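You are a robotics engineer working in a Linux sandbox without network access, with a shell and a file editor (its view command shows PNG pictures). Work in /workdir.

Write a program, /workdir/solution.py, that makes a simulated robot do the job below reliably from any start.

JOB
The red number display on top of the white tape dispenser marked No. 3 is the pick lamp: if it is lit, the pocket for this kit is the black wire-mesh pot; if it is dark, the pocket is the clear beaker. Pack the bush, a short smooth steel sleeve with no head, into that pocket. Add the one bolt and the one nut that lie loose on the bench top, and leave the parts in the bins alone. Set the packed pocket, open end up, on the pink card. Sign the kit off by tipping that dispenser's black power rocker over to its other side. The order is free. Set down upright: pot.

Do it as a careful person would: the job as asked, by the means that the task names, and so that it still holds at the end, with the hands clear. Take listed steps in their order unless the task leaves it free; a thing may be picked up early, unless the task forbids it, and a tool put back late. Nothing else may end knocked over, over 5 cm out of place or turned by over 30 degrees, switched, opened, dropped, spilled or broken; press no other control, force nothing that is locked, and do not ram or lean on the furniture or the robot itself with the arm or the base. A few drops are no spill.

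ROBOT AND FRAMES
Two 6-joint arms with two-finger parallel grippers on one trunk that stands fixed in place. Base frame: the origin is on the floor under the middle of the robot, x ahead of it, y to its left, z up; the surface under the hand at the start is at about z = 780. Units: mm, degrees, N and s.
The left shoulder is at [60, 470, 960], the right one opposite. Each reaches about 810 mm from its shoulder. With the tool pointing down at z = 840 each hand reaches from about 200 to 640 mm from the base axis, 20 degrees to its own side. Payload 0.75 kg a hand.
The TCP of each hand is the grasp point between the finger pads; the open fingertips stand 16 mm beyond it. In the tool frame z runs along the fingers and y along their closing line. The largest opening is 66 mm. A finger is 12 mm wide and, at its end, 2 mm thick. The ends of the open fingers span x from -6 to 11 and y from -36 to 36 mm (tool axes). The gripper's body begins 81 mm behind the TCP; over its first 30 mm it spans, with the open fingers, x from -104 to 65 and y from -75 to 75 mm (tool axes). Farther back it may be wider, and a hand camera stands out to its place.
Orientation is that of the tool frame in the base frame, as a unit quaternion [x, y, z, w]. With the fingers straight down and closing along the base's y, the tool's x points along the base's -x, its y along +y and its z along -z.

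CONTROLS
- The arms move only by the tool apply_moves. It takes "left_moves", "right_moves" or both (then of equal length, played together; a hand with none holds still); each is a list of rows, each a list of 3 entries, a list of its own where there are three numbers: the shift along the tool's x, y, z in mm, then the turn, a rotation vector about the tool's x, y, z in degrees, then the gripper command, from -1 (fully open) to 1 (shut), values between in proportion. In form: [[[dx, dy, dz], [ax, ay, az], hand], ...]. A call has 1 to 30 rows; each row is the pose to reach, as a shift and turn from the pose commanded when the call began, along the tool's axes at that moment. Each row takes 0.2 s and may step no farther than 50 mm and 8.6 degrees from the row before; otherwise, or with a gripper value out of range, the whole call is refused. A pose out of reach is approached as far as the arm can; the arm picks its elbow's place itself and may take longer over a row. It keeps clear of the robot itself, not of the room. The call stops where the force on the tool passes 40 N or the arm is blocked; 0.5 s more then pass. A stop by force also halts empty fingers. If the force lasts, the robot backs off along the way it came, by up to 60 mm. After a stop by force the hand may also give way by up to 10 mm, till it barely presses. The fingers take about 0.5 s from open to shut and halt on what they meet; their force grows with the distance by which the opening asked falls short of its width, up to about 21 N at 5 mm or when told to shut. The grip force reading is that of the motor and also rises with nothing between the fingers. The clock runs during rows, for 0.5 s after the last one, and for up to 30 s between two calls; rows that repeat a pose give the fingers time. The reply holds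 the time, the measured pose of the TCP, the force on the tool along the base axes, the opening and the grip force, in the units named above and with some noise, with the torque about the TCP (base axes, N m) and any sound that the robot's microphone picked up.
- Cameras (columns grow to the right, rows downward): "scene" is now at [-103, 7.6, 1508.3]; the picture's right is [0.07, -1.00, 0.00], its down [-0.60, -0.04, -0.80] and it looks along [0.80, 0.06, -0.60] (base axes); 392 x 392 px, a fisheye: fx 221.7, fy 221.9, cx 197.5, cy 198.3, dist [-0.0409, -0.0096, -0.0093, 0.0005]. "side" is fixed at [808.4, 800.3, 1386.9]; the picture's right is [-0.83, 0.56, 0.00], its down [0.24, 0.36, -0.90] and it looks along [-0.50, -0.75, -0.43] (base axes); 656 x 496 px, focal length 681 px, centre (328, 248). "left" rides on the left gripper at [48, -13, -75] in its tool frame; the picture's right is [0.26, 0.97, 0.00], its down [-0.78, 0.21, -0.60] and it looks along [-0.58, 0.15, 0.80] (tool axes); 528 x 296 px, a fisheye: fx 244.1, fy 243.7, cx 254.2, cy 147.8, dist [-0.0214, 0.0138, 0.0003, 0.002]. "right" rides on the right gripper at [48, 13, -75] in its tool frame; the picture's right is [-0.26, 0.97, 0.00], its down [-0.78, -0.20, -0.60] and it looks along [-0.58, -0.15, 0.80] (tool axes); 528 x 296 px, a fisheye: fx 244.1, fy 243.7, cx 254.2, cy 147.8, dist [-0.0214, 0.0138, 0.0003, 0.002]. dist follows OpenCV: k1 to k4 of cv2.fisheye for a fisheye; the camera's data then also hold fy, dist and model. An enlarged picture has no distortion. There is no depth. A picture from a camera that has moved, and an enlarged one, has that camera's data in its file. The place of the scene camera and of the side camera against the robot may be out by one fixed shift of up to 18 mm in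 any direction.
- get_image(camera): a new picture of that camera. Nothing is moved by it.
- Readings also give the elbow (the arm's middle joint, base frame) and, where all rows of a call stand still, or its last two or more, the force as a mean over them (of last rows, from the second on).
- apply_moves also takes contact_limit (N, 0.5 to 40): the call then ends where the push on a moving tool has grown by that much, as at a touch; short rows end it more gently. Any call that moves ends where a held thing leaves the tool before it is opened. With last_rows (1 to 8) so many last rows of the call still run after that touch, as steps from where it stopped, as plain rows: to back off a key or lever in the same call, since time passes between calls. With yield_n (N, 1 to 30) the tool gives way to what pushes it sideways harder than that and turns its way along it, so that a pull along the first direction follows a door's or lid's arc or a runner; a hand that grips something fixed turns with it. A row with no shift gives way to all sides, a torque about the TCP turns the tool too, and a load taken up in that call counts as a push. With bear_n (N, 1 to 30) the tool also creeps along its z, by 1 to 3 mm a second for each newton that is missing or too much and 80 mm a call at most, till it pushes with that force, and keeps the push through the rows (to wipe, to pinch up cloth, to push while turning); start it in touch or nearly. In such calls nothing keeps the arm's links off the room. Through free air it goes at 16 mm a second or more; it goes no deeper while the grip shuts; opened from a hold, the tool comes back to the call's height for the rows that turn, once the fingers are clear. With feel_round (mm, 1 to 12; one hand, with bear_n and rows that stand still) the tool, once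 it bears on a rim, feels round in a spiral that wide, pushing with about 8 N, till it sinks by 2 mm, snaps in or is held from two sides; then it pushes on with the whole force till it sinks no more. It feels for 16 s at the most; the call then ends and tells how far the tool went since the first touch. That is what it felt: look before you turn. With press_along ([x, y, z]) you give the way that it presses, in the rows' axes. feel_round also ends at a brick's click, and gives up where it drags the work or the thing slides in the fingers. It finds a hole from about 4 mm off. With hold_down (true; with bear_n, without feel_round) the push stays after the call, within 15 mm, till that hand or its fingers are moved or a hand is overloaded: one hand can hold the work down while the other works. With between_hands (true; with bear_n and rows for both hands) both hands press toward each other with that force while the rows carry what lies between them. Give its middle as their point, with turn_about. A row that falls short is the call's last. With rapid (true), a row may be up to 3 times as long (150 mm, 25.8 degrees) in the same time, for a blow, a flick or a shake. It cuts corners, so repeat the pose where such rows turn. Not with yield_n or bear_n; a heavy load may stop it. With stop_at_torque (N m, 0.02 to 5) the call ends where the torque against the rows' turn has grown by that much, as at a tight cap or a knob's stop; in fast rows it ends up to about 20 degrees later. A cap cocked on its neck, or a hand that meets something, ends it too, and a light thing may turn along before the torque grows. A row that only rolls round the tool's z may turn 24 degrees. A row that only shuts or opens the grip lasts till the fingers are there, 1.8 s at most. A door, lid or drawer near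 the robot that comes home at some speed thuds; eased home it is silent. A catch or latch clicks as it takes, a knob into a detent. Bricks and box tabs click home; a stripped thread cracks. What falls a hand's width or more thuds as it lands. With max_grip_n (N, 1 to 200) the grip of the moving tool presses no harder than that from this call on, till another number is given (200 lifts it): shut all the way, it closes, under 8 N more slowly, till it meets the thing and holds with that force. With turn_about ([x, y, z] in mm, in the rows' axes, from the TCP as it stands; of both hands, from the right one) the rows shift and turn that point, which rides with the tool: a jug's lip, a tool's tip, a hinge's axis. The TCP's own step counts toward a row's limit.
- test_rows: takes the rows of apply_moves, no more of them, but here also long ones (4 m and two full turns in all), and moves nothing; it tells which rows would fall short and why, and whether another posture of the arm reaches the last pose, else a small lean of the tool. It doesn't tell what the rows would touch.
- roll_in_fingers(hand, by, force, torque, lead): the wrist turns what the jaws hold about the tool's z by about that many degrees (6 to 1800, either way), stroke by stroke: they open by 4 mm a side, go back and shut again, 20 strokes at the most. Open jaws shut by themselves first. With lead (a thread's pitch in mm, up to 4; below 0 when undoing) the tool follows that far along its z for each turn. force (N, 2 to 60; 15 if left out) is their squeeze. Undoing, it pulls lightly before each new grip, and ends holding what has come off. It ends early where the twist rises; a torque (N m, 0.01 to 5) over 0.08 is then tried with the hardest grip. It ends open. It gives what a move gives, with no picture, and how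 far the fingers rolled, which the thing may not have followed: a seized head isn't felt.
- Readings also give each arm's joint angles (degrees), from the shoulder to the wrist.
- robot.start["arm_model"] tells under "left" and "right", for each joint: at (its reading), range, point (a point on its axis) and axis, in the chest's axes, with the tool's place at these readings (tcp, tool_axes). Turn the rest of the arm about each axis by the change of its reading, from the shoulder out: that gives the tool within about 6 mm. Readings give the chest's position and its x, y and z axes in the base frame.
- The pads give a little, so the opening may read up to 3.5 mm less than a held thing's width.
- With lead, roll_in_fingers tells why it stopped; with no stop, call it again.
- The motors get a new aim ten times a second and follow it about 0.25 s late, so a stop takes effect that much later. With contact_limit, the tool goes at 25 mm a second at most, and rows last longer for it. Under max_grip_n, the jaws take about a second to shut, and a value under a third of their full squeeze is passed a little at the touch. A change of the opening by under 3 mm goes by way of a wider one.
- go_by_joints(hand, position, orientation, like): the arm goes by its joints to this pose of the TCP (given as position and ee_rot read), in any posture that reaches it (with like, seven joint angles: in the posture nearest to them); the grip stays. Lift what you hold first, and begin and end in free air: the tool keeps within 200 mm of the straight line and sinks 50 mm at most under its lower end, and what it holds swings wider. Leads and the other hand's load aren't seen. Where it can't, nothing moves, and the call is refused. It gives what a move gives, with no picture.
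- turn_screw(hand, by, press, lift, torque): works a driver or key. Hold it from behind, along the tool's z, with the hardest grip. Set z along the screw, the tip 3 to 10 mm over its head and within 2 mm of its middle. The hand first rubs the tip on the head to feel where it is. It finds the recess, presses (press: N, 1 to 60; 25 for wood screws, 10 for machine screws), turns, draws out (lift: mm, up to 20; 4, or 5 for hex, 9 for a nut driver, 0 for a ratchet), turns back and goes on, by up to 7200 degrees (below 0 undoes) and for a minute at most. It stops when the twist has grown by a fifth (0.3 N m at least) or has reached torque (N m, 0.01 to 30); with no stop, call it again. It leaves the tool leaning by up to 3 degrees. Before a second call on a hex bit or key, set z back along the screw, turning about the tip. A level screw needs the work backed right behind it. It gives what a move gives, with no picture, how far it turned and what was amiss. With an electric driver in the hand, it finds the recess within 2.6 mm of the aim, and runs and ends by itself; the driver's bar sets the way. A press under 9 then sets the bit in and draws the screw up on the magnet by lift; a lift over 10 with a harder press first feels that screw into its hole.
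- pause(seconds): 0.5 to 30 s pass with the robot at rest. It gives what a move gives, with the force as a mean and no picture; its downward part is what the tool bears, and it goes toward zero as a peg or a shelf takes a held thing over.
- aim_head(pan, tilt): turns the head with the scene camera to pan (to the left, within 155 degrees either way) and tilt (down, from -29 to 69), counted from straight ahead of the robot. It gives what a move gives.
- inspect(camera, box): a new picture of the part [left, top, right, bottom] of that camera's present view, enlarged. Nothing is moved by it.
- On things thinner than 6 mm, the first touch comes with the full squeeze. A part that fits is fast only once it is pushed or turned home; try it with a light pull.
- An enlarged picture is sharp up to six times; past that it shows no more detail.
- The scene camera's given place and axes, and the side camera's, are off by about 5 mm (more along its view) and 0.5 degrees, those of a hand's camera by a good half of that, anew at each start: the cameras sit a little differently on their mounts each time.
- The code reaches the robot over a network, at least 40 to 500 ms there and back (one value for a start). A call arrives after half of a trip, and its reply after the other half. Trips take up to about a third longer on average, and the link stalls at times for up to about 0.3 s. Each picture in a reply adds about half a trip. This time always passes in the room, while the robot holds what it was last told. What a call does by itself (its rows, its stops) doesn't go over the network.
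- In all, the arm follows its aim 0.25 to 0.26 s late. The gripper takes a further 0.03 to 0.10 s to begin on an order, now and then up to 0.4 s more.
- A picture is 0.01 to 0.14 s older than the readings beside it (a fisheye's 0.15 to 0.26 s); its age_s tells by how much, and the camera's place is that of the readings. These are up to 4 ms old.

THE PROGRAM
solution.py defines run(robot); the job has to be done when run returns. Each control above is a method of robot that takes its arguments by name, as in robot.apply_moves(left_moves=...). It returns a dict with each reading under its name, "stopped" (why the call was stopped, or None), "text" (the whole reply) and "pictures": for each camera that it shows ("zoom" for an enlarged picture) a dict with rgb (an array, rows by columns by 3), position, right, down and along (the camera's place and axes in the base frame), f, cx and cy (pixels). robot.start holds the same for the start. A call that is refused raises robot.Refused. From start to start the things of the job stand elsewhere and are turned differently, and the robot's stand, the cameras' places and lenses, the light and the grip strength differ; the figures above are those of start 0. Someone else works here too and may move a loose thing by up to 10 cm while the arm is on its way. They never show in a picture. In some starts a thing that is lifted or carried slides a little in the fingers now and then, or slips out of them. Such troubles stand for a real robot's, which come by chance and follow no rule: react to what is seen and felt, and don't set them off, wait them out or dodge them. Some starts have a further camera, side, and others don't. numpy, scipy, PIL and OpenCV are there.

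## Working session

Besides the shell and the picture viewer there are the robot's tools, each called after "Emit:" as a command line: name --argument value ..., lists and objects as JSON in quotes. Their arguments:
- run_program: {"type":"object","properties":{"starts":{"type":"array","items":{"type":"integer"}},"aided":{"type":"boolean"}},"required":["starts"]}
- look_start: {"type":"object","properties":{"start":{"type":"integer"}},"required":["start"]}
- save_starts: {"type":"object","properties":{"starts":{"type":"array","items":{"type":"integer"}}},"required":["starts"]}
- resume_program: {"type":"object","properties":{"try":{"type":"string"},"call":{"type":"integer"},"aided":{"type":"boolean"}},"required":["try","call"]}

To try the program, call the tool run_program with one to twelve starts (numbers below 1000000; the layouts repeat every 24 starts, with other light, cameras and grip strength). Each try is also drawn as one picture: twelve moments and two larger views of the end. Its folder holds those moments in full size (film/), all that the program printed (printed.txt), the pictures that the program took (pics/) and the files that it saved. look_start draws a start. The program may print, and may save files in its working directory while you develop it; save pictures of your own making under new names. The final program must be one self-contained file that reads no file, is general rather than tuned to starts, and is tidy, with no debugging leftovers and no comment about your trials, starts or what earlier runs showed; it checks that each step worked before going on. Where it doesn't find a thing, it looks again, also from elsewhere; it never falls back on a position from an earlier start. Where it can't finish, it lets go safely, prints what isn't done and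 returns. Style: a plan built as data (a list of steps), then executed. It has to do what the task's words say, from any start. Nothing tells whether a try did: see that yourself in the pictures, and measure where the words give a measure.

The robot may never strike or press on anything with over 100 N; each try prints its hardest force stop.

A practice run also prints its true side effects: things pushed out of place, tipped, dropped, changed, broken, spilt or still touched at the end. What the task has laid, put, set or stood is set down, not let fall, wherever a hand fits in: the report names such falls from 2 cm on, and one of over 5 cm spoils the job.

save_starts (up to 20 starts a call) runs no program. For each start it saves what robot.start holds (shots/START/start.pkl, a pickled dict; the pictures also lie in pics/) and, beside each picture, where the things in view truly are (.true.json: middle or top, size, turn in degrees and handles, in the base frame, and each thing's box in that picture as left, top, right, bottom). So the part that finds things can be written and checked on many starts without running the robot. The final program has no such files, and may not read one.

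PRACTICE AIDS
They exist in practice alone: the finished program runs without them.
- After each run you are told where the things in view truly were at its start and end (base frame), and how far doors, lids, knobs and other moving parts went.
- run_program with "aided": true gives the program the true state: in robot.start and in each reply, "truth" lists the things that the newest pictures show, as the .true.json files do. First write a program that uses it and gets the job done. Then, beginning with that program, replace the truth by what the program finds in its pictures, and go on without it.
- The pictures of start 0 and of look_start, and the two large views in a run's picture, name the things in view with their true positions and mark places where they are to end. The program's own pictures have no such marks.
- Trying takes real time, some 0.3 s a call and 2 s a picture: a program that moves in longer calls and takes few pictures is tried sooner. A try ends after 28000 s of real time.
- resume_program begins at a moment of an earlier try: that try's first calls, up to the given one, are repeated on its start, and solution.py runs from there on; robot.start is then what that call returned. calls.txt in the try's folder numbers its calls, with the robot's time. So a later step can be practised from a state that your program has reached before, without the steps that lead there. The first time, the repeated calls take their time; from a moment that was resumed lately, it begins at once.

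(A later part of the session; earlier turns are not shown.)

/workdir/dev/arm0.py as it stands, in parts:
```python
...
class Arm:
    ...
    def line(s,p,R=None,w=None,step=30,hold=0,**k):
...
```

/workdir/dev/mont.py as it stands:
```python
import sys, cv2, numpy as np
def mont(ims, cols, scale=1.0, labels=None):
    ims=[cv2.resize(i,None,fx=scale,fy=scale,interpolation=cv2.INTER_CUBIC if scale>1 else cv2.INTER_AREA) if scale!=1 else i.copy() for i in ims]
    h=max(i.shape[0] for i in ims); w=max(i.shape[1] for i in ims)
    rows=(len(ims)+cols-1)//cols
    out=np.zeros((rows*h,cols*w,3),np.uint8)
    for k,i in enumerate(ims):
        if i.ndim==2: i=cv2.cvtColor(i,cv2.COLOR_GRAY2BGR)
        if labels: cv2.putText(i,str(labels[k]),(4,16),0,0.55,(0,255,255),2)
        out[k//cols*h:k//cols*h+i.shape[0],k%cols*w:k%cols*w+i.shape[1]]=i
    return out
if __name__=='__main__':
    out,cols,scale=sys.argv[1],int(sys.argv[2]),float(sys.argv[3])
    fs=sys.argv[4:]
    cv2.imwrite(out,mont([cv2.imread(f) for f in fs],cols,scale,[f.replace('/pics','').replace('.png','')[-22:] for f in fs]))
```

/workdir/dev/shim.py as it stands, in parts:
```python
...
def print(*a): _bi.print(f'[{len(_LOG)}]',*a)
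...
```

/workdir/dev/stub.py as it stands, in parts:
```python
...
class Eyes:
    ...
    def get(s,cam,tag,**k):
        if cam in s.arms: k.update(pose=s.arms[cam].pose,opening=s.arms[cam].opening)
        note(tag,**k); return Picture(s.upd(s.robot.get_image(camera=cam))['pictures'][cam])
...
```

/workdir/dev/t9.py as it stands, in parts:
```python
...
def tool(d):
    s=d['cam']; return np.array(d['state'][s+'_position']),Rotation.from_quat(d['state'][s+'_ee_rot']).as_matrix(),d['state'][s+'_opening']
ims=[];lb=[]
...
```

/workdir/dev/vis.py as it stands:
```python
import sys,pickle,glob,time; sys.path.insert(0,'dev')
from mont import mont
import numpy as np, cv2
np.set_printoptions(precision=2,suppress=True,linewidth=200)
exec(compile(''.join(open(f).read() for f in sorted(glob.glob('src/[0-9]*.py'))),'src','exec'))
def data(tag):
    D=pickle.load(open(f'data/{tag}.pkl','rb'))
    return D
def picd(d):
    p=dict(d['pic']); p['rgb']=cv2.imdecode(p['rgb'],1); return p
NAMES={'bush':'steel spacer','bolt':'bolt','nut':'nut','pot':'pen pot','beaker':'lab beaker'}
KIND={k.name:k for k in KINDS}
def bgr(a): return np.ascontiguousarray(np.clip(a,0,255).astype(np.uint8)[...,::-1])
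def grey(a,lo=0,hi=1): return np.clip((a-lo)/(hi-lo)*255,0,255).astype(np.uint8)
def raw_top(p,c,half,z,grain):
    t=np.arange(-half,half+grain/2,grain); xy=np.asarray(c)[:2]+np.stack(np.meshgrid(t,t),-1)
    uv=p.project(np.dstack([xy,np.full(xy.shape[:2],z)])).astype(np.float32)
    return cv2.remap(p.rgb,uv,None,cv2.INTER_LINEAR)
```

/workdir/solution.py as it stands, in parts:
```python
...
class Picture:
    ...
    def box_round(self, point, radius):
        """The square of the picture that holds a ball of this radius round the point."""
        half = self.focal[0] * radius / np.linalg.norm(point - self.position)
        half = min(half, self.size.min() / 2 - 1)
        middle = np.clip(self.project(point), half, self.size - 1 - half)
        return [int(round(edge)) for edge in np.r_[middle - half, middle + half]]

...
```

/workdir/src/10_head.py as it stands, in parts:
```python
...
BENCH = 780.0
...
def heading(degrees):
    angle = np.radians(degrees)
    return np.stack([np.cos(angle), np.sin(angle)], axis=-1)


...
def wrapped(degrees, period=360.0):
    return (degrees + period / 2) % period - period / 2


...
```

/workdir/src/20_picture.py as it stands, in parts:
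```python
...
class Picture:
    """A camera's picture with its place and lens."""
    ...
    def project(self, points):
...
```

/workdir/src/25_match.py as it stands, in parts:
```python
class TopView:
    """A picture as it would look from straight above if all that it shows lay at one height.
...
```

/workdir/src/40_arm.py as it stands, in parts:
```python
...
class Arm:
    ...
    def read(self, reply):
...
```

View /workdir/view/a.png

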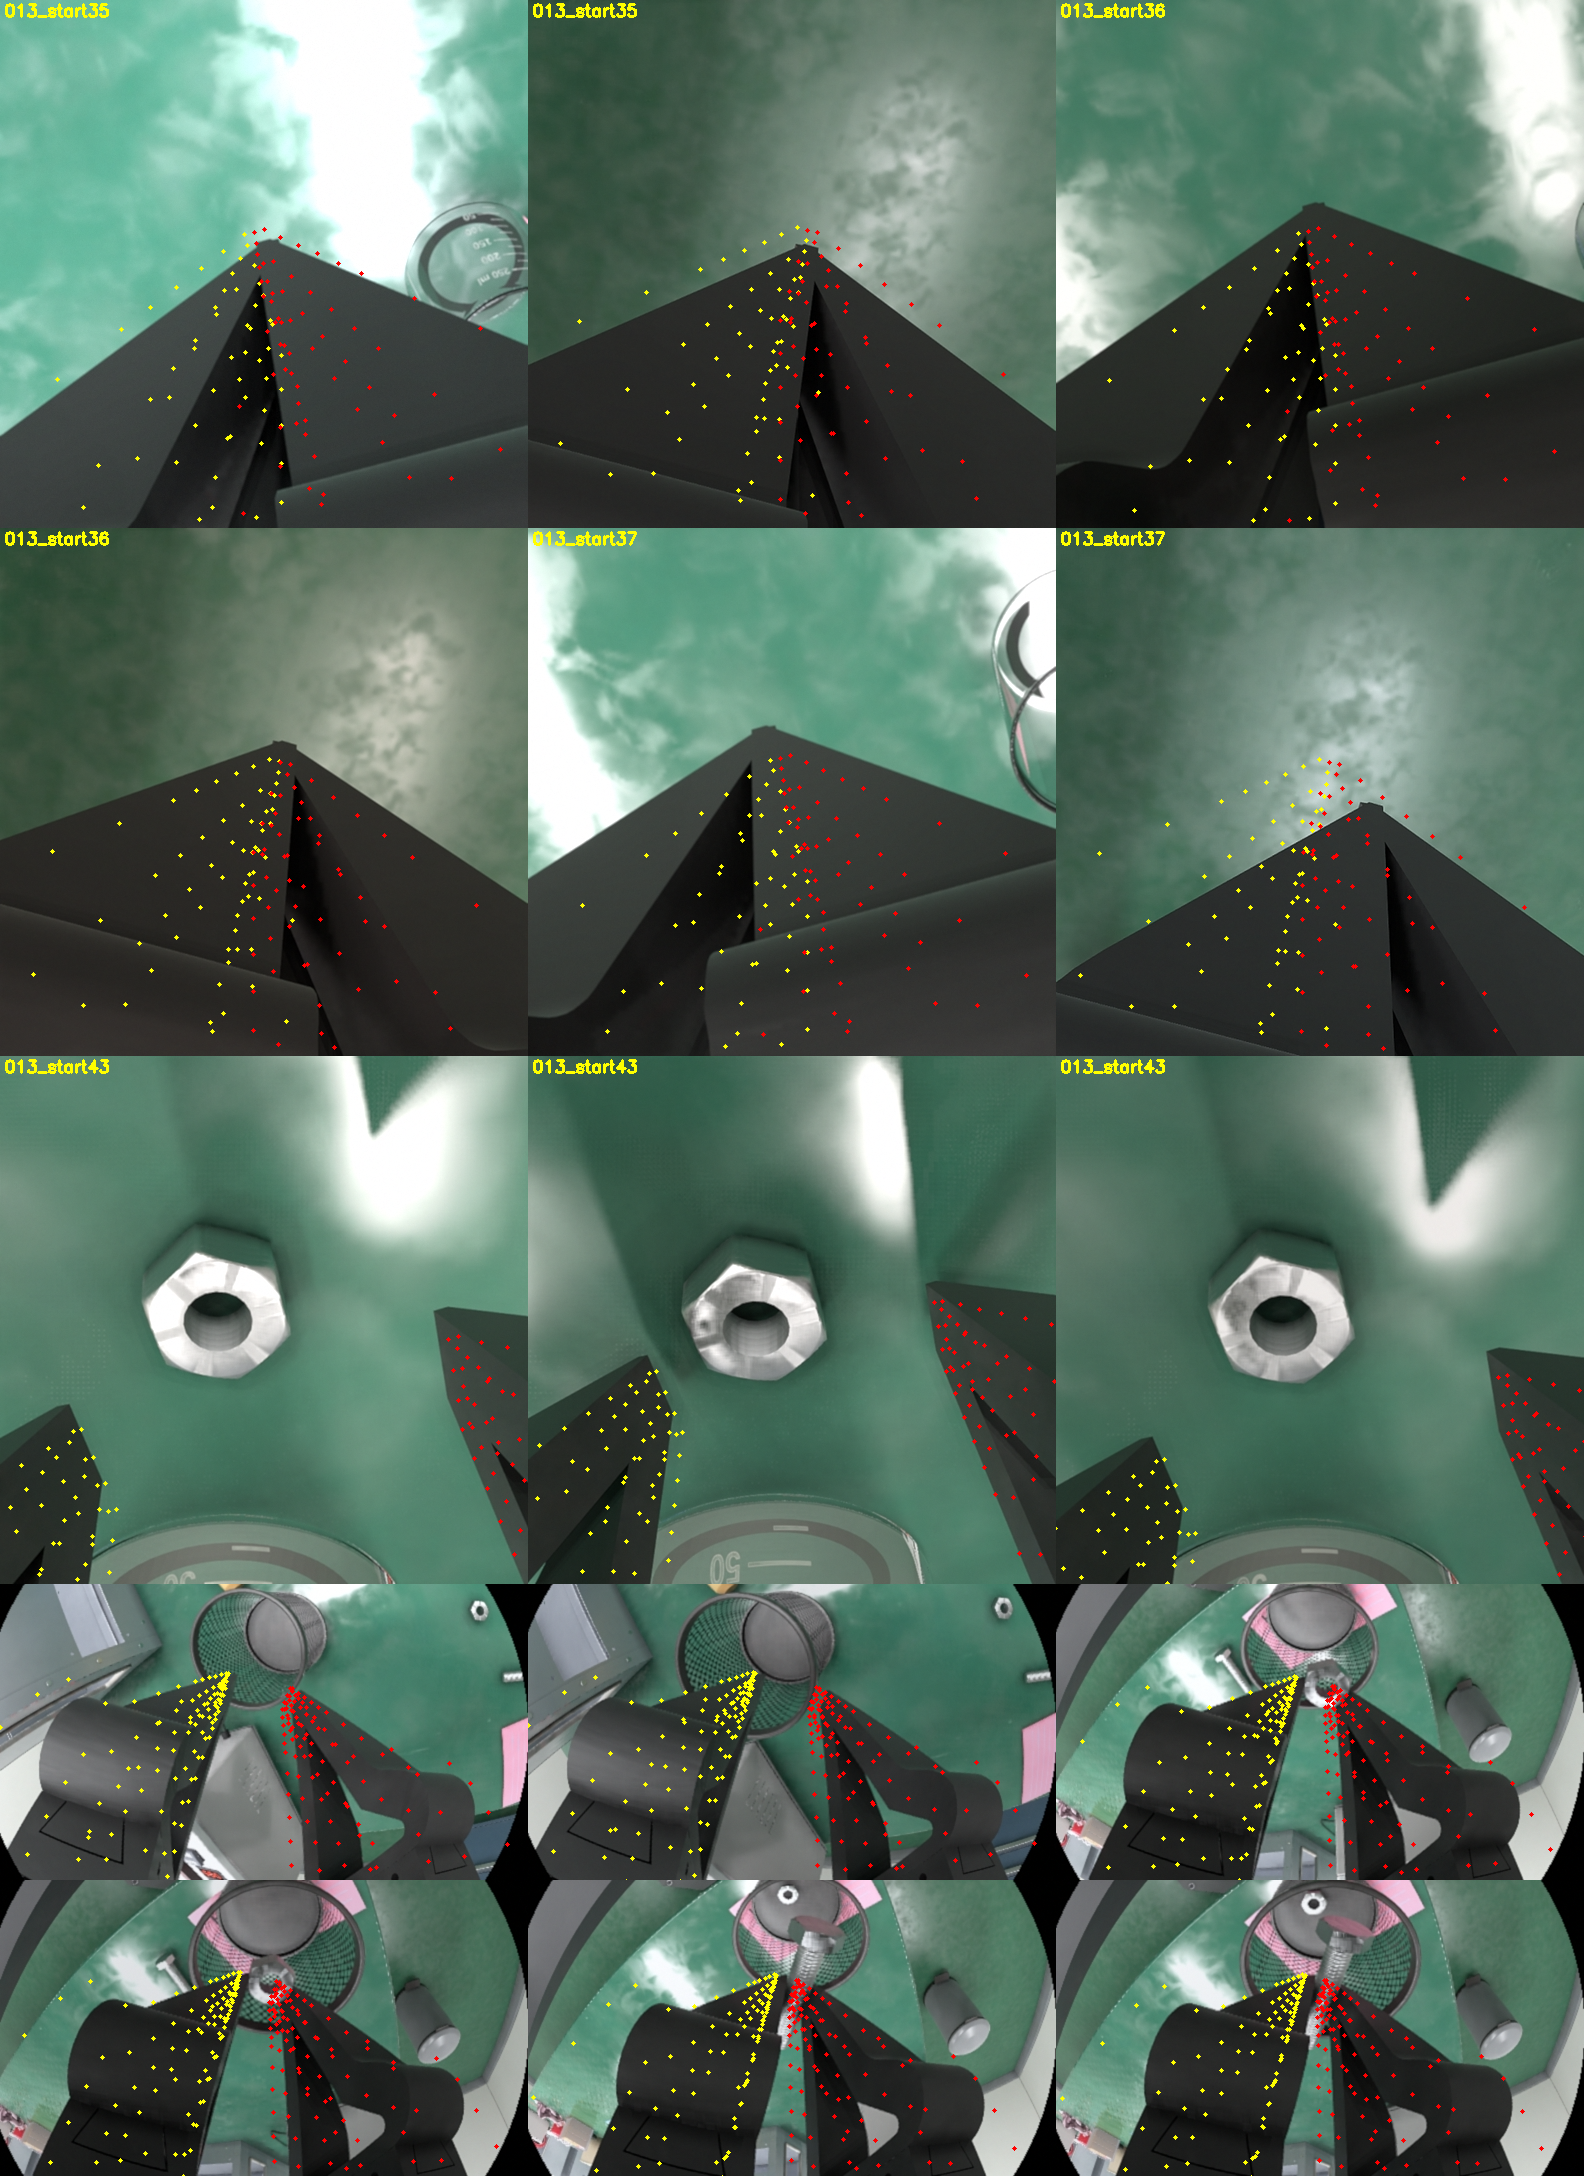

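```bash
cd /workdir; cat > dev/t10.py <<'E'
exec(open('dev/vis.py').read())
D=[d for d in data('tile') if d['run']>='013']
print([ (d['pic']['along'],d['pic']['f'],d['pic']['cx'],d['pic']['cy']) for d in D[:4]])
ims=[];lb=[]
def add(p,c,z,r):
    v=TopView(p,c,70,z,0.6); im=bgr(v.rgb); n=len(im)//2
    for k in range(0,71,10): cv2.line(im,(n+int(k/.6),0),(n+int(k/.6),6),(0,0,255)); cv2.line(im,(n-int(k/.6),0),(n-int(k/.6),6),(0,0,255))
    ims.append(im); lb.append(str(z))
for name,h in(('pen pot',98),('lab beaker',95)):
    seen=set()
    for d in D:
        if d['run'] in seen or name not in d['T'] or len(seen)>=6: continue
        p=Picture(picd(d)); c=d['T'][name]['centre']; u=p.project(np.array([[c[0],c[1],780],[c[0],c[1],878]]))
        if u.min()<60 or u.max()>330: continue
        seen.add(d['run']); add(p,c,782,0); add(p,c,780+h,0)
C=[d for d in data('cup') if d['run']>='013']
for d in C[3::7][:16]:
    add(Picture(picd(d)),d['T']['pen pot']['centre'],878,0)
cv2.imwrite('view/a.png',mont(ims,8,1,lb))
E
python3 dev/t10.py
```

```text
[(array([ 0.67, -0.  , -0.74]), 919.2, 489.8, 104.6), (array([ 0.67, -0.  , -0.74]), 987.8, 231.7, 102.3), (array([ 0.67, -0.  , -0.74]), 962.4, -41.7, 100.0), (array([ 0.67, -0.  , -0.74]), 838.1, -248.7, 110.6)]
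```

View /workdir/view/a.png

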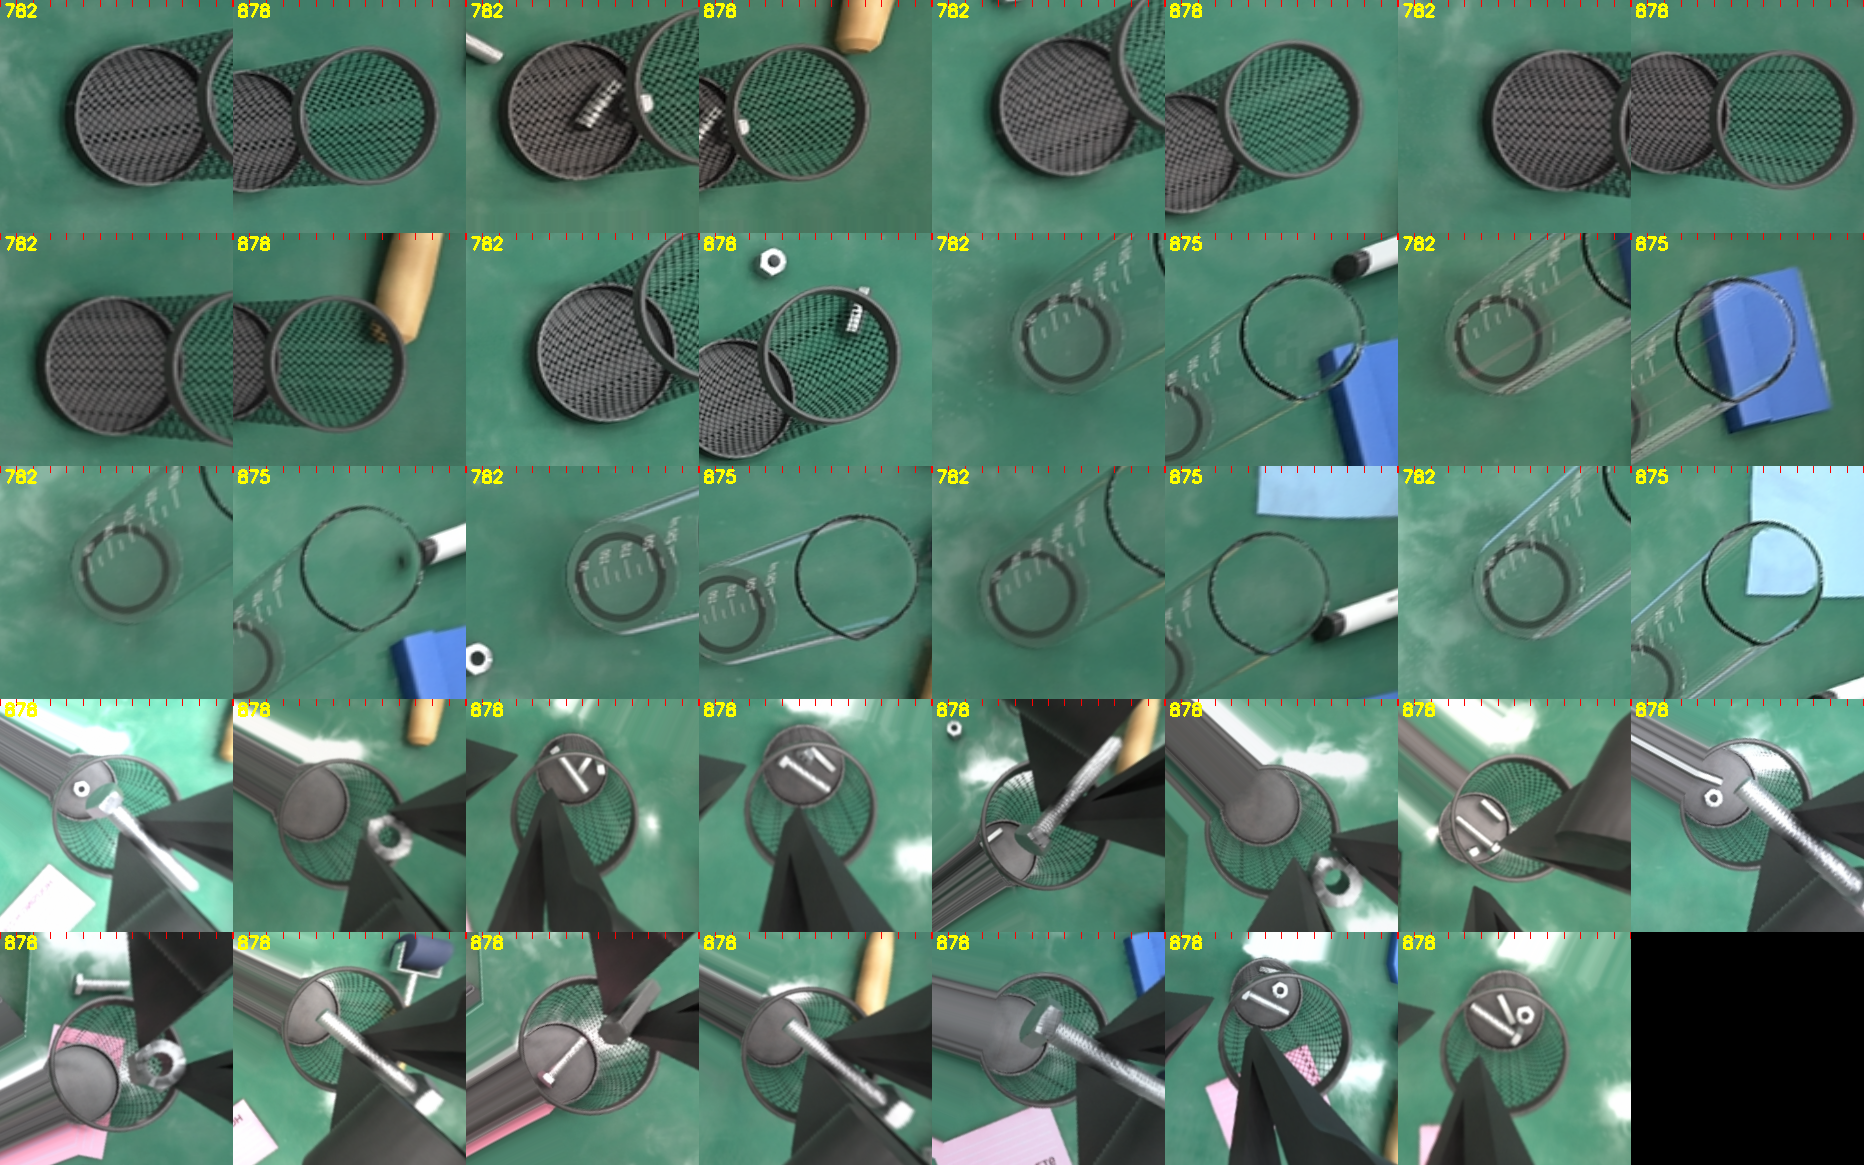

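```bash
cd /workdir; cat > src/15_things.py <<'E'

# ---------------------------------------------------------------------------- the things

Ring = namedtuple("Ring", "height radii")
Cup = namedtuple("Cup", "name radius height rim foot")
POT = Cup("pot", 40.0, 98.0, Ring(97.0, (36.6, 40.0)), Ring(3.0, (41.0,)))
BEAKER = Cup("beaker", 36.0, 95.0, Ring(95.0, (33.6, 36.4)), Ring(3.0, (22.8, 27.0)))
CUPS = (POT, BEAKER)

Kind = namedtuple("Kind", "name length grip height period")
BOLT = Kind("bolt", 58.0, 10.0, 17.0, 360.0)
BUSH = Kind("bush", 32.0, 10.0, 11.0, 180.0)
NUT = Kind("nut", 18.5, 16.0, 8.0, 60.0)
KINDS = (BOLT, BUSH, NUT)

CARD_SIZE = (127.0, 76.0)

Switch = namedtuple("Switch", "name top half")
ROCKER = Switch("rocker", BENCH + 161.0, 6.5)

Found = namedtuple("Found", "xy yaw score")
Survey = namedtuple("Survey", "front back rocker lit card cups parts")
E
cat > src/20_picture.py <<'E'


# ---------------------------------------------------------------------------- pictures

FAINT = 8.0         # grey levels per pixel at which an edge counts half


class Picture:
    """A camera's picture with its place and lens; clear marks the pixels that show the room."""

    def __init__(self, data):
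        self.rgb = data["rgb"]
        self.position = np.array(data["position"])
        self.axes = np.array([data["right"], data["down"], data["along"]]).T
        self.focal = np.array([data["f"], data.get("fy", data["f"])])
        self.centre = np.array([data["cx"], data["cy"]])
        self.dist = data.get("dist") if data.get("model") == "fisheye" else None
        self.size = np.array(self.rgb.shape[1::-1])
        self.clear = np.ones(self.rgb.shape[:2], np.uint8)

    def project(self, points):
        local = (np.asarray(points) - self.position) @ self.axes
        across, depth = local[..., :2], local[..., 2:]
        if self.dist is None:
            return self.centre + self.focal * across / np.maximum(depth, 1.0)
        off_axis = np.linalg.norm(across, axis=-1, keepdims=True) + 1e-9
        angle = np.arctan2(off_axis, depth)
        bent = angle * np.polyval([*self.dist[::-1], 1.0], np.minimum(angle * angle, 2.5))
        return self.centre + self.focal * across * bent / off_axis

    def box_round(self, point, radius):
        """The square of the picture that holds a ball of this radius round the point."""
        half = self.focal[0] * radius / np.linalg.norm(point - self.position)
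        half = min(half, self.size.min() / 2 - 1)
        middle = np.clip(self.project(point), half, self.size - 1 - half)
        return [int(round(edge)) for edge in np.r_[middle - half, middle + half]]

    def hide(self, points):
        """Marks the convex solid with these corners as being in the way."""
        cv2.fillConvexPoly(self.clear, cv2.convexHull(self.project(points).astype(np.int32)), 0)


def joined(pictures):
    """One picture out of enlarged parts of the same camera's view."""
    focal = np.median([picture.focal[0] for picture in pictures])
    spans = np.array([[(edge - picture.centre) * focal / picture.focal for edge in (0, picture.size)]
                      for picture in pictures])
    centre = -spans[:, 0].min(axis=0)
    size = tuple(int(side) for side in spans[:, 1].max(axis=0) + centre)
    total = np.zeros((size[1], size[0], 4), np.float32)
    for picture, (low, _) in zip(pictures, spans):
        weight = np.outer(*(np.bartlett(side) for side in picture.size[::-1]))[..., None]
        layers = np.dstack([picture.rgb * weight, weight]).astype(np.float32)
        total += cv2.warpAffine(layers, np.c_[np.diag(focal / picture.focal), low + centre], size)
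    right, down, along = pictures[0].axes.T
    whole = Picture({"rgb": total[..., :3] / (total[..., 3:] + 1e-9), "position": pictures[0].position,
                     "right": right, "down": down, "along": along,
                     "f": focal, "cx": centre[0], "cy": centre[1]})
    whole.clear = (total[..., 3] > 1e-4).astype(np.uint8)
    return whole


def green_share(rgb):
    return (rgb[..., 1] - rgb[..., 0]) / (rgb[..., 1] + rgb[..., 0] + 20.0)


def grid(half, grain):
    """Offsets on a level grid: columns run along the base's x and rows along its y."""
    counts = (np.broadcast_to(half, 2) / grain).astype(int)
    return grain * np.stack(np.meshgrid(*(np.arange(-count, count + 1) for count in counts)), axis=-1)


class TopView:
    """A picture as it would look from straight above if all that it shows lay at one height."""

    def __init__(self, picture, centre, half, height, grain):
        self.centre, self.height, self.grain = np.array(centre[:2], dtype=float), height, grain
        self.eye = picture.position - np.r_[self.centre, height]
        self.offsets = grid(half, grain)
        self.places = self.centre + self.offsets
        pixels = picture.project(np.dstack([self.places, np.full(self.places.shape[:2], height)]))
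        pixels = pixels.astype(np.float32)
        spacing = picture.focal[0] * grain / np.linalg.norm(self.eye)
        smooth = cv2.GaussianBlur(picture.rgb.astype(np.float32), (0, 0), max(0.45 * spacing, 0.3))
        self.rgb = cv2.remap(smooth, pixels, None, cv2.INTER_LINEAR, borderMode=cv2.BORDER_REPLICATE)
        self.soft = cv2.GaussianBlur(self.rgb, (0, 0), 0.7)
        clear = cv2.remap(picture.clear, pixels, None, cv2.INTER_NEAREST)
        self.seen = cv2.erode(clear, np.ones((5, 5))).astype(np.float32)
        self.mat = max(np.percentile(green_share(smooth[::4, ::4]), 80), 0.12)

    def greenness(self):
        """About 1 on the bench's mat, 0 on grey things and below 0 on pink ones."""
        return green_share(self.soft) / self.mat

    def greyness(self):
        greenness = self.greenness()
        return self.seen * np.clip(np.minimum(1.0 - greenness, 1.2 + 3.0 * greenness), 0.0, 1.0)

    def gradients(self):
        dx, dy = (cv2.Sobel(self.soft, -1, order, 1 - order, scale=0.125) for order in (1, 0))
        return [self.seen * (a * b).mean(axis=2) for a, b in ((dx, dx), (dy, dy), (dx, dy))]

    def edges(self):
        """Two channels that hold each edge's direction, as a doubled angle, and its strength."""
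        xx, yy, xy = self.gradients()
        strength = np.sqrt(xx + yy) + 1e-3
        scale = strength * (cv2.dilate(strength, np.ones((3, 3))) + FAINT)
        return (xx - yy) / scale, 2.0 * xy / scale

    def stencil(self, solids, half):
        """How convex solids that stand at the view's centre cover the view, out to half mm."""
        size, fine = 2 * int(half / self.grain) + 1, 4
        canvas = np.zeros((size * fine, size * fine), np.uint8)
        for corners in solids:
            rays = corners - (0.0, 0.0, self.height) - self.eye
            flat = self.eye[:2] - rays[:, :2] * self.eye[2] / rays[:, 2:]
            spots = np.round(8 * (fine * (flat / self.grain + size / 2) - 0.5)).astype(np.int32)
            cv2.fillConvexPoly(canvas, cv2.convexHull(spots), 255, shift=3)
        return cv2.resize(canvas, (size, size), interpolation=cv2.INTER_AREA).astype(np.float32) / 255.0

    def peak(self, scores, yaws=0.0):
        """The best place of a map of scores."""
        spot = np.unravel_index(scores.argmax(), scores.shape)
        return Found(self.places[spot], float(np.broadcast_to(yaws, scores.shape)[spot]), float(scores[spot]))
E
cat > src/25_match.py <<'E'


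class Matcher:
    """Slides kernels over as many channels and adds up what they measure."""

    def __init__(self, *channels):
        self.shape = np.array(channels[0].shape)
        self.padded = [fft.next_fast_len(int(side), real=True) for side in self.shape]
        self.spectra = fft.rfft2(np.float32(channels), self.padded)

    def scores(self, *kernels):
        """The score at each place; it is 0 where the kernels would reach beyond the channels."""
        spectrum = (self.spectra * fft.rfft2(np.float32(kernels), self.padded).conj()).sum(axis=0)
        rows, columns = self.shape - len(kernels[0]) + 1
        return np.pad(fft.irfft2(spectrum, self.padded)[:rows, :columns], len(kernels[0]) // 2)

    def best_turns(self, kernels_at, yaws):
        """At each place the best score among these turns, and the turn that gives it."""
        best, best_yaw = np.full(self.shape, -np.inf), np.zeros(self.shape)
        for yaw in yaws:
            scores = self.scores(*kernels_at(yaw))
            best_yaw[scores > best] = yaw
            best = np.maximum(best, scores)
        return best, best_yaw


def outline(*stencils):
    """The two kernels that measure how much of the stencils' outlines lies on edges."""
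    kernels = np.zeros((3, *stencils[0].shape), np.float32)
    for stencil in stencils:
        dy, dx = np.gradient(cv2.GaussianBlur(stencil, (0, 0), 0.5))
        strength = np.hypot(dx, dy) + 1e-6
        kernels += [(dx * dx - dy * dy) / strength, 2.0 * dx * dy / strength, strength]
    return kernels[:2] / kernels[2].sum()


def grown(stencil, pixels):
    return np.maximum(stencil, ndimage.distance_transform_edt(stencil < 0.5) <= pixels)


def contrast(stencil, pixels):
    """The kernel that measures the stencil's inside against a band round it."""
    band = grown(stencil, pixels) - stencil
    return stencil / stencil.sum() - band / band.sum()


def prism(radius, corners, low, high, phase=0.0):
    ring = radius * heading(phase + np.arange(corners) * 360.0 / corners)
    return np.vstack([np.c_[ring, np.full(corners, z)] for z in (low, high)])


def lying(points, height):
    """An upright solid, laid along x with its axis at this height over the bench."""
    return points[:, ::-1] + (0.0, 0.0, BENCH + height)


def slab(xs, ys, z):
    return np.array([(x, y, z) for x in xs for y in ys], dtype=float)


def turned(solids, yaw):
    turn = Rotation.from_euler("z", yaw, degrees=True).as_matrix()
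    return [points @ turn.T for points in solids]
E
cat > src/30_parts.py <<'E'


# ---------------------------------------------------------------------------- finding things

BODIES = {
    BOLT: [lying(prism(9.8, 6, -29.0, -22.0, 30.0), 8.5),
           np.vstack([lying(prism(4.8, 12, -22.0, -22.0), 8.3), lying(prism(4.8, 12, 28.5, 28.5), 4.8)])],
    BUSH: [lying(prism(5.5, 12, -16.0, 16.0), 5.0)],
    NUT: [prism(9.2, 6, BENCH, BENCH + 8.0)],
}
FACES = {NUT: [prism(9.0, 6, BENCH + 7.5, BENCH + 7.5), prism(4.6, 16, BENCH + 8.0, BENCH + 8.0)]}
PART_MARGIN = 16.0


def part_scores(picture, kind, near, reach, grain, yaws):
    """A top view, and at each place of it how well the part's outline fits there, and how turned."""
    half = kind.length / 2 + PART_MARGIN
    view = TopView(picture, near, reach + half, BENCH + 5.0, grain)

    def kernels_at(yaw):
        body = view.stencil(turned(BODIES[kind], yaw), half)
        faces = [view.stencil([face], half) for face in turned(FACES.get(kind, []), yaw)]
        return *outline(body, *faces), 0.3 * contrast(body, 3.0 / grain)

    return view, *Matcher(*view.edges(), view.greyness()).best_turns(kernels_at, yaws)


def refined_part(picture, kind, rough):
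    """The part's exact place. The score is cut where edges run on beyond its outline."""
    yaws = rough.yaw + np.linspace(-1.0, 1.0, 7) * 360.0 / kind.length
    view, scores, yaws = part_scores(picture, kind, rough.xy, 4.0, 0.6, yaws)
    found = view.peak(scores, yaws)
    half = kind.length / 2 + PART_MARGIN
    view = TopView(picture, found.xy, half, BENCH + 5.0, 0.6)
    body, energy = view.stencil(turned(BODIES[kind], found.yaw), half), sum(view.gradients()[:2])
    own, close, wide = ((energy * grown(body, width / view.grain)).sum() for width in (1.5, 3.0, 13.0))
    return found._replace(score=found.score * own / (own + wide - close + 1e-6))


def parts_seen(picture, kind, near, reach, count=3):
    """The likeliest places of a part within reach of near."""
    yaws = np.arange(0.0, kind.period, 360.0 / kind.length)
    view, scores, yaws = part_scores(picture, kind, near, reach, 1.0, yaws)
    finds = []
    for _ in range(count):
        rough = view.peak(scores, yaws)
        if rough.score > 0.15:
            finds.append(refined_part(picture, kind, rough))
        scores[np.linalg.norm(view.places - rough.xy, axis=-1) < 8.0 + kind.length / 4] = 0.0
    return finds


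def ring_scores(picture, ring, near, reach, grain, lift=0.0):
    half = max(ring.radii) + 3.0
    view = TopView(picture, near, np.add(reach, half), BENCH + ring.height + lift, grain)
    away = np.linalg.norm(grid(half, grain), axis=-1)
    discs = [np.clip((radius - away) / grain + 0.5, 0.0, 1.0) for radius in ring.radii]
    return view, Matcher(*view.edges()).scores(*outline(*discs))


def cup_seen(picture, cup, near, reach):
    """Where the cup stands, by its foot and its rim."""
    view, foot = ring_scores(picture, cup.foot, near, np.add(reach, 20.0 - max(cup.foot.radii)), 1.0)
    _, rim = ring_scores(picture, cup.rim, near, np.add(reach, 20.0 - max(cup.rim.radii)), 1.0)
    return view.peak(np.sqrt(np.maximum(foot, 0.0) * np.maximum(cv2.dilate(rim, np.ones((9, 9))), 0.0)))


def rim_seen(picture, cup, near, reach):
    """Where the cup's rim is, and by how much it seems higher than it should be."""
    fits = []
    for lift in np.arange(-14.0, 14.1, 2.0):
        view, scores = ring_scores(picture, cup.rim, near, reach, 0.7, lift)
        fits.append((view.peak(scores), lift))
    return max(fits, key=lambda fit: fit[0].score)


def card_seen(picture, near, reach):
    """The place where the card's outline takes in the most pink and the least of the mat."""
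    half = np.hypot(*CARD_SIZE) / 2 + 10.0
    view = TopView(picture, near, np.add(reach, half), BENCH + 1.0, 2.0)
    greenness, (red, green, blue) = view.greenness(), cv2.split(view.soft)
    pink = (greenness < -0.1) & (blue > green) & (green > 0.55 * red) & (red > 0.7 * np.median(green))
    card = slab(*np.outer(CARD_SIZE, (-0.5, 0.5)), view.height)

    def kernels_at(yaw):
        inside = view.stencil(turned([card], yaw), half)
        band = grown(inside, 4) - inside
        return (inside - band) / inside.sum(), (0.3 * band - inside) / inside.sum()

    matcher = Matcher(pink * view.seen, (greenness > 0.6) * view.seen)
    return view.peak(*matcher.best_turns(kernels_at, np.arange(0.0, 180.0, 4.0)))
E
cat > dev/sv.py <<'E'
exec(open('dev/vis.py').read())
cv2.setNumThreads(1)
def surveys(first='011'):
    D=[d for d in data('tile') if d['run']>=first]; G=[]
    for d in D:
        if G and G[-1][-1]['run']==d['run'] and d['i']-G[-1][-1]['i']<=2: G[-1].append(d)
        else: G.append([d])
    return G
def C(T,n): return np.array(T[n]['centre'][:2])
E
cat > dev/t11.py <<'E'
exec(open('dev/sv.py').read())
G=surveys()
for g in G[int(sys.argv[1])::2]:
    t0=time.time(); P=joined([Picture(picd(d)) for d in g]); T=g[-1]['T']
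    s=f"{g[0]['run']} {g[0]['i']:3d} "
    card=card_seen(P,(420,-100),(220,480)); off=card.xy-C(T,'index card')
    s+=f"card {card.score:.2f} {off} {wrapped(card.yaw-T['index card']['yaw'],180):4.0f} "
    for cup in CUPS:
        f=cup_seen(P,cup,(420,-100),(240,500)); n=NAMES[cup.name]
        s+=f"{cup.name} {f.score:.2f} {f.xy-C(T,n)-off if n in T else None} "
        view, foot = ring_scores(P, cup.foot, (420,-100), np.add((240,500), 20.0 - max(cup.foot.radii)), 1.0)
        _, rim = ring_scores(P, cup.rim, (420,-100), np.add((240,500), 20.0 - max(cup.rim.radii)), 1.0)
        m=np.sqrt(np.maximum(foot,0)*np.maximum(cv2.dilate(rim,np.ones((9,9))),0)); m[np.linalg.norm(view.places-f.xy,axis=-1)<15]=0
        s+=f"(2nd {m.max():.2f}) "
    print(s,f'{time.time()-t0:.1f}s',flush=True)
E
(python3 dev/t11.py 0 > view/o0 & python3 dev/t11.py 1 > view/o1; wait); sort view/o0 view/o1
```

```text
011_start25  13 card 0.98 [12. 17.]    0 pot 0.39 [ 8. -2.] (2nd 0.19) beaker 0.37 [ 1. -9.] (2nd 0.15)  4.1s
011_start33  13 card 1.02 [8. 4.]    0 pot 0.41 [ 2. -3.] (2nd 0.23) beaker 0.36 [-7. -2.] (2nd 0.15)  4.2s
011_start33 185 card 0.52 [8. 4.]    0 pot 0.41 [6. 0.] (2nd 0.21) beaker 0.36 [-7. -2.] (2nd 0.18)  2.3s
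011_start33 226 card 0.49 [9. 3.]    0 pot 0.41 [5. 1.] (2nd 0.19) beaker 0.36 [-8. -1.] (2nd 0.19)  2.6s
012_start28  13 card 0.98 [-1. -8.]    1 pot 0.45 [ 4. -7.] (2nd 0.26) beaker 0.39 [-3. -5.] (2nd 0.17)  2.1s
012_start28  33 card 0.98 [-1. -8.]    1 pot 0.45 [ 4. -7.] (2nd 0.26) beaker 0.40 [-4. -6.] (2nd 0.17)  2.6s
012_start28 213 card 0.49 [ 1. -8.]    1 pot 0.42 [3. 0.] (2nd 0.19) beaker 0.39 [-6. -6.] (2nd 0.17)  2.5s
012_start29  13 card 1.00 [-7.  8.]    2 pot 0.39 [5. 2.] (2nd 0.20) beaker 0.28 [2. 0.] (2nd 0.18)  2.6s
012_start29 193 card 0.53 [-7. 10.]    1 pot 0.42 [ 4. -1.] (2nd 0.12) beaker 0.28 [ 2. -2.] (2nd 0.14)  2.1s
012_start30  13 card 0.99 [ 1. -3.]   -1 pot 0.38 [ 3. -2.] (2nd 0.19) beaker 0.35 None (2nd 0.14)  2.3s
012_start30 148 card 0.52 [ 3. -3.]   -1 pot 0.39 [3. 3.] (2nd 0.18) beaker 0.35 [-8. -5.] (2nd 0.16)  2.4s
012_start30 177 card 0.52 [ 3. -3.]   -1 pot 0.39 [3. 3.] (2nd 0.18) beaker 0.35 [-8. -5.] (2nd 0.17)  2.5s
012_start30 206 card 0.52 [ 3. -3.]   -1 pot 0.39 [3. 3.] (2nd 0.18) beaker 0.35 [-8. -5.] (2nd 0.17)  2.3s
012_start30 235 card 0.52 [ 3. -3.]   -1 pot 0.39 [3. 3.] (2nd 0.18) beaker 0.35 [-8. -5.] (2nd 0.17)  2.4s
012_start30 264 card 0.52 [ 3. -3.]   -1 pot 0.39 [3. 3.] (2nd 0.18) beaker 0.35 [-8. -5.] (2nd 0.17)  2.5s
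012_start30 295 card 0.52 [ 3. -3.]   -1 pot 0.39 [3. 3.] (2nd 0.18) beaker 0.35 [-8. -5.] (2nd 0.17)  2.5s
012_start30 324 card 0.52 [ 3. -3.]   -1 pot 0.39 [3. 3.] (2nd 0.18) beaker 0.35 [-8. -5.] (2nd 0.17)  2.3s
012_start31  13 card 1.03 [-5. 11.]    0 pot 0.37 [ 4. -2.] (2nd 0.19) beaker 0.33 [-4. -4.] (2nd 0.17)  2.5s
012_start31 234 card 0.62 [-5.  9.]    0 pot 0.38 [4. 3.] (2nd 0.19) beaker 0.33 [-4. -2.] (2nd 0.14)  2.1s
012_start31 276 card 0.49 [-5.  9.]    0 pot 0.37 [5. 3.] (2nd 0.16) beaker 0.33 [-4. -2.] (2nd 0.13)  2.5s
012_start32  13 card 1.03 [-6.  1.]    0 pot 0.39 [ 4. -2.] (2nd 0.17) beaker 0.36 [-1. -5.] (2nd 0.13)  2.6s
012_start32 226 card 0.64 [-8.  1.]    0 pot 0.39 [5. 1.] (2nd 0.17) beaker 0.35 [ 1. -5.] (2nd 0.18)  2.6s
012_start32 268 card 0.55 [-6.  1.]    0 pot 0.39 [3. 1.] (2nd 0.17) beaker 0.35 [-1. -5.] (2nd 0.18)  2.8s
012_start34  13 card 1.02 [-2. 15.]   -1 pot 0.41 [ 2. -2.] (2nd 0.15) beaker 0.37 [-3. -5.] (2nd 0.14)  3.0s
012_start34  79 card 1.02 [-2. 15.]   -1 pot 0.42 [ 2. -2.] (2nd 0.15) beaker 0.37 [-3. -5.] (2nd 0.14)  2.4s
012_start34  99 card 1.02 [-2. 15.]   -1 pot 0.42 [ 2. -2.] (2nd 0.15) beaker 0.37 [-3. -5.] (2nd 0.14)  2.5s
012_start34 126 card 1.02 [-2. 15.]   -1 pot 0.42 [ 2. -2.] (2nd 0.15) beaker 0.37 [-3. -5.] (2nd 0.14)  2.5s
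012_start34 143 card 1.02 [-2. 15.]   -1 pot 0.42 [ 2. -2.] (2nd 0.15) beaker 0.37 [-3. -5.] (2nd 0.14)  2.3s
012_start34 284 card 0.54 [ 0. 15.]   -1 pot 0.41 [3. 2.] (2nd 0.15) beaker 0.37 [-5. -5.] (2nd 0.14)  2.5s
013_start35  13 card 0.99 [10.  4.]    2 pot 0.40 [ 5. -4.] (2nd 0.17) beaker 0.34 [ 0. -9.] (2nd 0.19)  2.8s
013_start35 222 card 0.48 [12.  4.]    2 pot 0.35 [4. 0.] (2nd 0.17) beaker 0.34 [ -2. -10.] (2nd 0.15)  2.6s
013_start36  13 card 1.00 [-9. -1.]    0 pot 0.38 [ 4. -2.] (2nd 0.17) beaker 0.34 [-2. -5.] (2nd 0.18)  2.1s
013_start36  35 card 1.00 [-9. -1.]    0 pot 0.38 [ 4. -2.] (2nd 0.17) beaker 0.34 [-2. -5.] (2nd 0.18)  2.1s
013_start36 146 card 1.00 [-9. -1.]    0 pot 0.39 [ 4. -2.] (2nd 0.17) beaker 0.34 [-2. -5.] (2nd 0.19)  2.3s
013_start36 258 card 0.50 [-10.  -1.]    0 pot 0.38 [4. 1.] (2nd 0.15) beaker 0.34 [-1. -5.] (2nd 0.11)  2.3s
013_start37  13 card 1.00 [6. 1.]    2 pot 0.40 [ 4. -7.] (2nd 0.21) beaker 0.35 [-2. -8.] (2nd 0.14)  2.3s
013_start37 193 card 0.55 [8. 0.]   -1 pot 0.41 [2. 1.] (2nd 0.16) beaker 0.35 [-4. -7.] (2nd 0.15)  2.4s
013_start37 234 card 0.58 [6. 0.]   -2 pot 0.41 [5. 0.] (2nd 0.16) beaker 0.35 [-2. -7.] (2nd 0.17)  2.1s
013_start38  13 card 0.95 [21.  7.]    2 pot 0.38 [ 5. -5.] (2nd 0.18) beaker 0.41 None (2nd 0.14)  2.3s
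013_start38  75 card 0.95 [21.  7.]    2 pot 0.38 [ 6. -5.] (2nd 0.19) beaker 0.41 [  1. -10.] (2nd 0.14)  2.0s
013_start38 120 card 0.95 [21.  7.]    2 pot 0.38 [ 6. -5.] (2nd 0.19) beaker 0.41 [  1. -10.] (2nd 0.14)  2.0s
013_start38 258 card 0.46 [23.  5.]   -2 pot 0.38 [3. 3.] (2nd 0.18) beaker 0.41 [-1. -8.] (2nd 0.17)  2.2s
013_start39  13 card 1.01 [-7. 11.]   -1 pot 0.38 [ 4. -1.] (2nd 0.18) beaker 0.32 [-3. -4.] (2nd 0.13)  2.4s
013_start39 218 card 0.65 [-7. 13.]   -1 pot 0.39 [ 3. -1.] (2nd 0.14) beaker 0.32 [-3. -6.] (2nd 0.14)  2.5s
013_start39 259 card 0.51 [-7. 11.]   -1 pot 0.38 [3. 1.] (2nd 0.14) beaker 0.32 [-3. -4.] (2nd 0.13)  2.7s
013_start40  13 card 1.02 [12.  7.]    2 pot 0.41 [ 1. -5.] (2nd 0.19) beaker 0.42 [-6. -5.] (2nd 0.16)  2.7s
013_start40 192 card 0.46 [12.  6.]   -2 pot 0.38 [4. 2.] (2nd 0.18) beaker 0.42 [-6. -4.] (2nd 0.16)  2.5s
013_start42  13 card 0.97 [-12.  -1.]    2 pot 0.38 [ 8. -1.] (2nd 0.17) beaker 0.37 None (2nd 0.13)  2.4s
013_start42  31 card 0.97 [-12.  -1.]    2 pot 0.32 [11.  0.] (2nd 0.17) beaker 0.37 [ 4. -6.] (2nd 0.13)  2.4s
013_start42 135 card 0.45 [-12.   0.]    2 pot 0.40 [4. 2.] (2nd 0.18) beaker 0.37 [ 4. -7.] (2nd 0.16)  2.7s
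013_start42 248 card 0.46 [-12.   0.]    1 pot 0.39 [3. 2.] (2nd 0.17) beaker 0.37 [ 4. -7.] (2nd 0.15)  2.7s
013_start43  13 card 1.00 [3. 1.]    2 pot 0.39 [ 9. -2.] (2nd 0.20) beaker 0.39 [ 5. -6.] (2nd 0.15)  2.5s
013_start43 144 card 1.00 [3. 1.]    2 pot 0.39 [ 8. -2.] (2nd 0.16) beaker 0.39 [ 5. -6.] (2nd 0.17)  2.2s
013_start43 195 card 1.00 [3. 1.]    2 pot 0.39 [ 8. -2.] (2nd 0.16) beaker 0.39 [ 5. -6.] (2nd 0.17)  2.8s
013_start43 246 card 1.00 [3. 1.]    2 pot 0.39 [ 8. -2.] (2nd 0.16) beaker 0.39 [ 5. -6.] (2nd 0.17)  2.4s
013_start43 299 card 1.00 [3. 1.]    2 pot 0.39 [ 8. -2.] (2nd 0.16) beaker 0.39 [ 5. -6.] (2nd 0.17)  2.2s
013_start43 350 card 1.00 [3. 1.]    2 pot 0.39 [ 8. -2.] (2nd 0.16) beaker 0.39 [ 5. -6.] (2nd 0.17)  2.0s
013_start43 402 card 1.00 [3. 1.]    2 pot 0.39 [ 8. -2.] (2nd 0.16) beaker 0.39 [ 5. -6.] (2nd 0.17)  2.3s
013_start43 453 card 1.00 [3. 1.]    2 pot 0.39 [ 8. -2.] (2nd 0.16) beaker 0.39 [ 5. -6.] (2nd 0.17)  2.0s
013_start44  13 card 1.00 [17. 15.]   -1 pot 0.37 [ 5. -1.] (2nd 0.16) beaker 0.35 None (2nd 0.13)  2.4s
013_start44 151 card 0.83 [16. 18.]   -2 pot 0.35 [4. 0.] (2nd 0.18) beaker 0.35 [ 1. -7.] (2nd 0.15)  2.3s
013_start44 249 card 0.43 [16. 14.]    1 pot 0.37 [5. 4.] (2nd 0.19) beaker 0.35 [ 1. -3.] (2nd 0.15)  2.3s
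013_start45  13 card 1.01 [-1. -6.]   -2 pot 0.40 [ 5. -2.] (2nd 0.22) beaker 0.36 [ 1. -5.] (2nd 0.17)  2.3s
013_start45 193 card 0.51 [-1. -6.]    2 pot 0.42 [4. 0.] (2nd 0.16) beaker 0.36 [ 1. -5.] (2nd 0.13)  2.4s
013_start46  13 card 1.02 [ 8. 18.]    2 pot 0.39 [ 4. -3.] (2nd 0.20) beaker 0.36 [-3. -2.] (2nd 0.14)  2.3s
013_start46 191 card 0.46 [ 8. 17.]    1 pot 0.39 [ 6. -1.] (2nd 0.19) beaker 0.36 [-3. -1.] (2nd 0.16)  2.3s
013_start47  13 card 1.03 [-10.  18.]    1 pot 0.38 [-1.  1.] (2nd 0.13) beaker 0.31 [1. 0.] (2nd 0.15)  2.5s
013_start47 205 card 0.51 [-10.  18.]    1 pot 0.40 [5. 0.] (2nd 0.17) beaker 0.32 [1. 0.] (2nd 0.17)  2.5s
```

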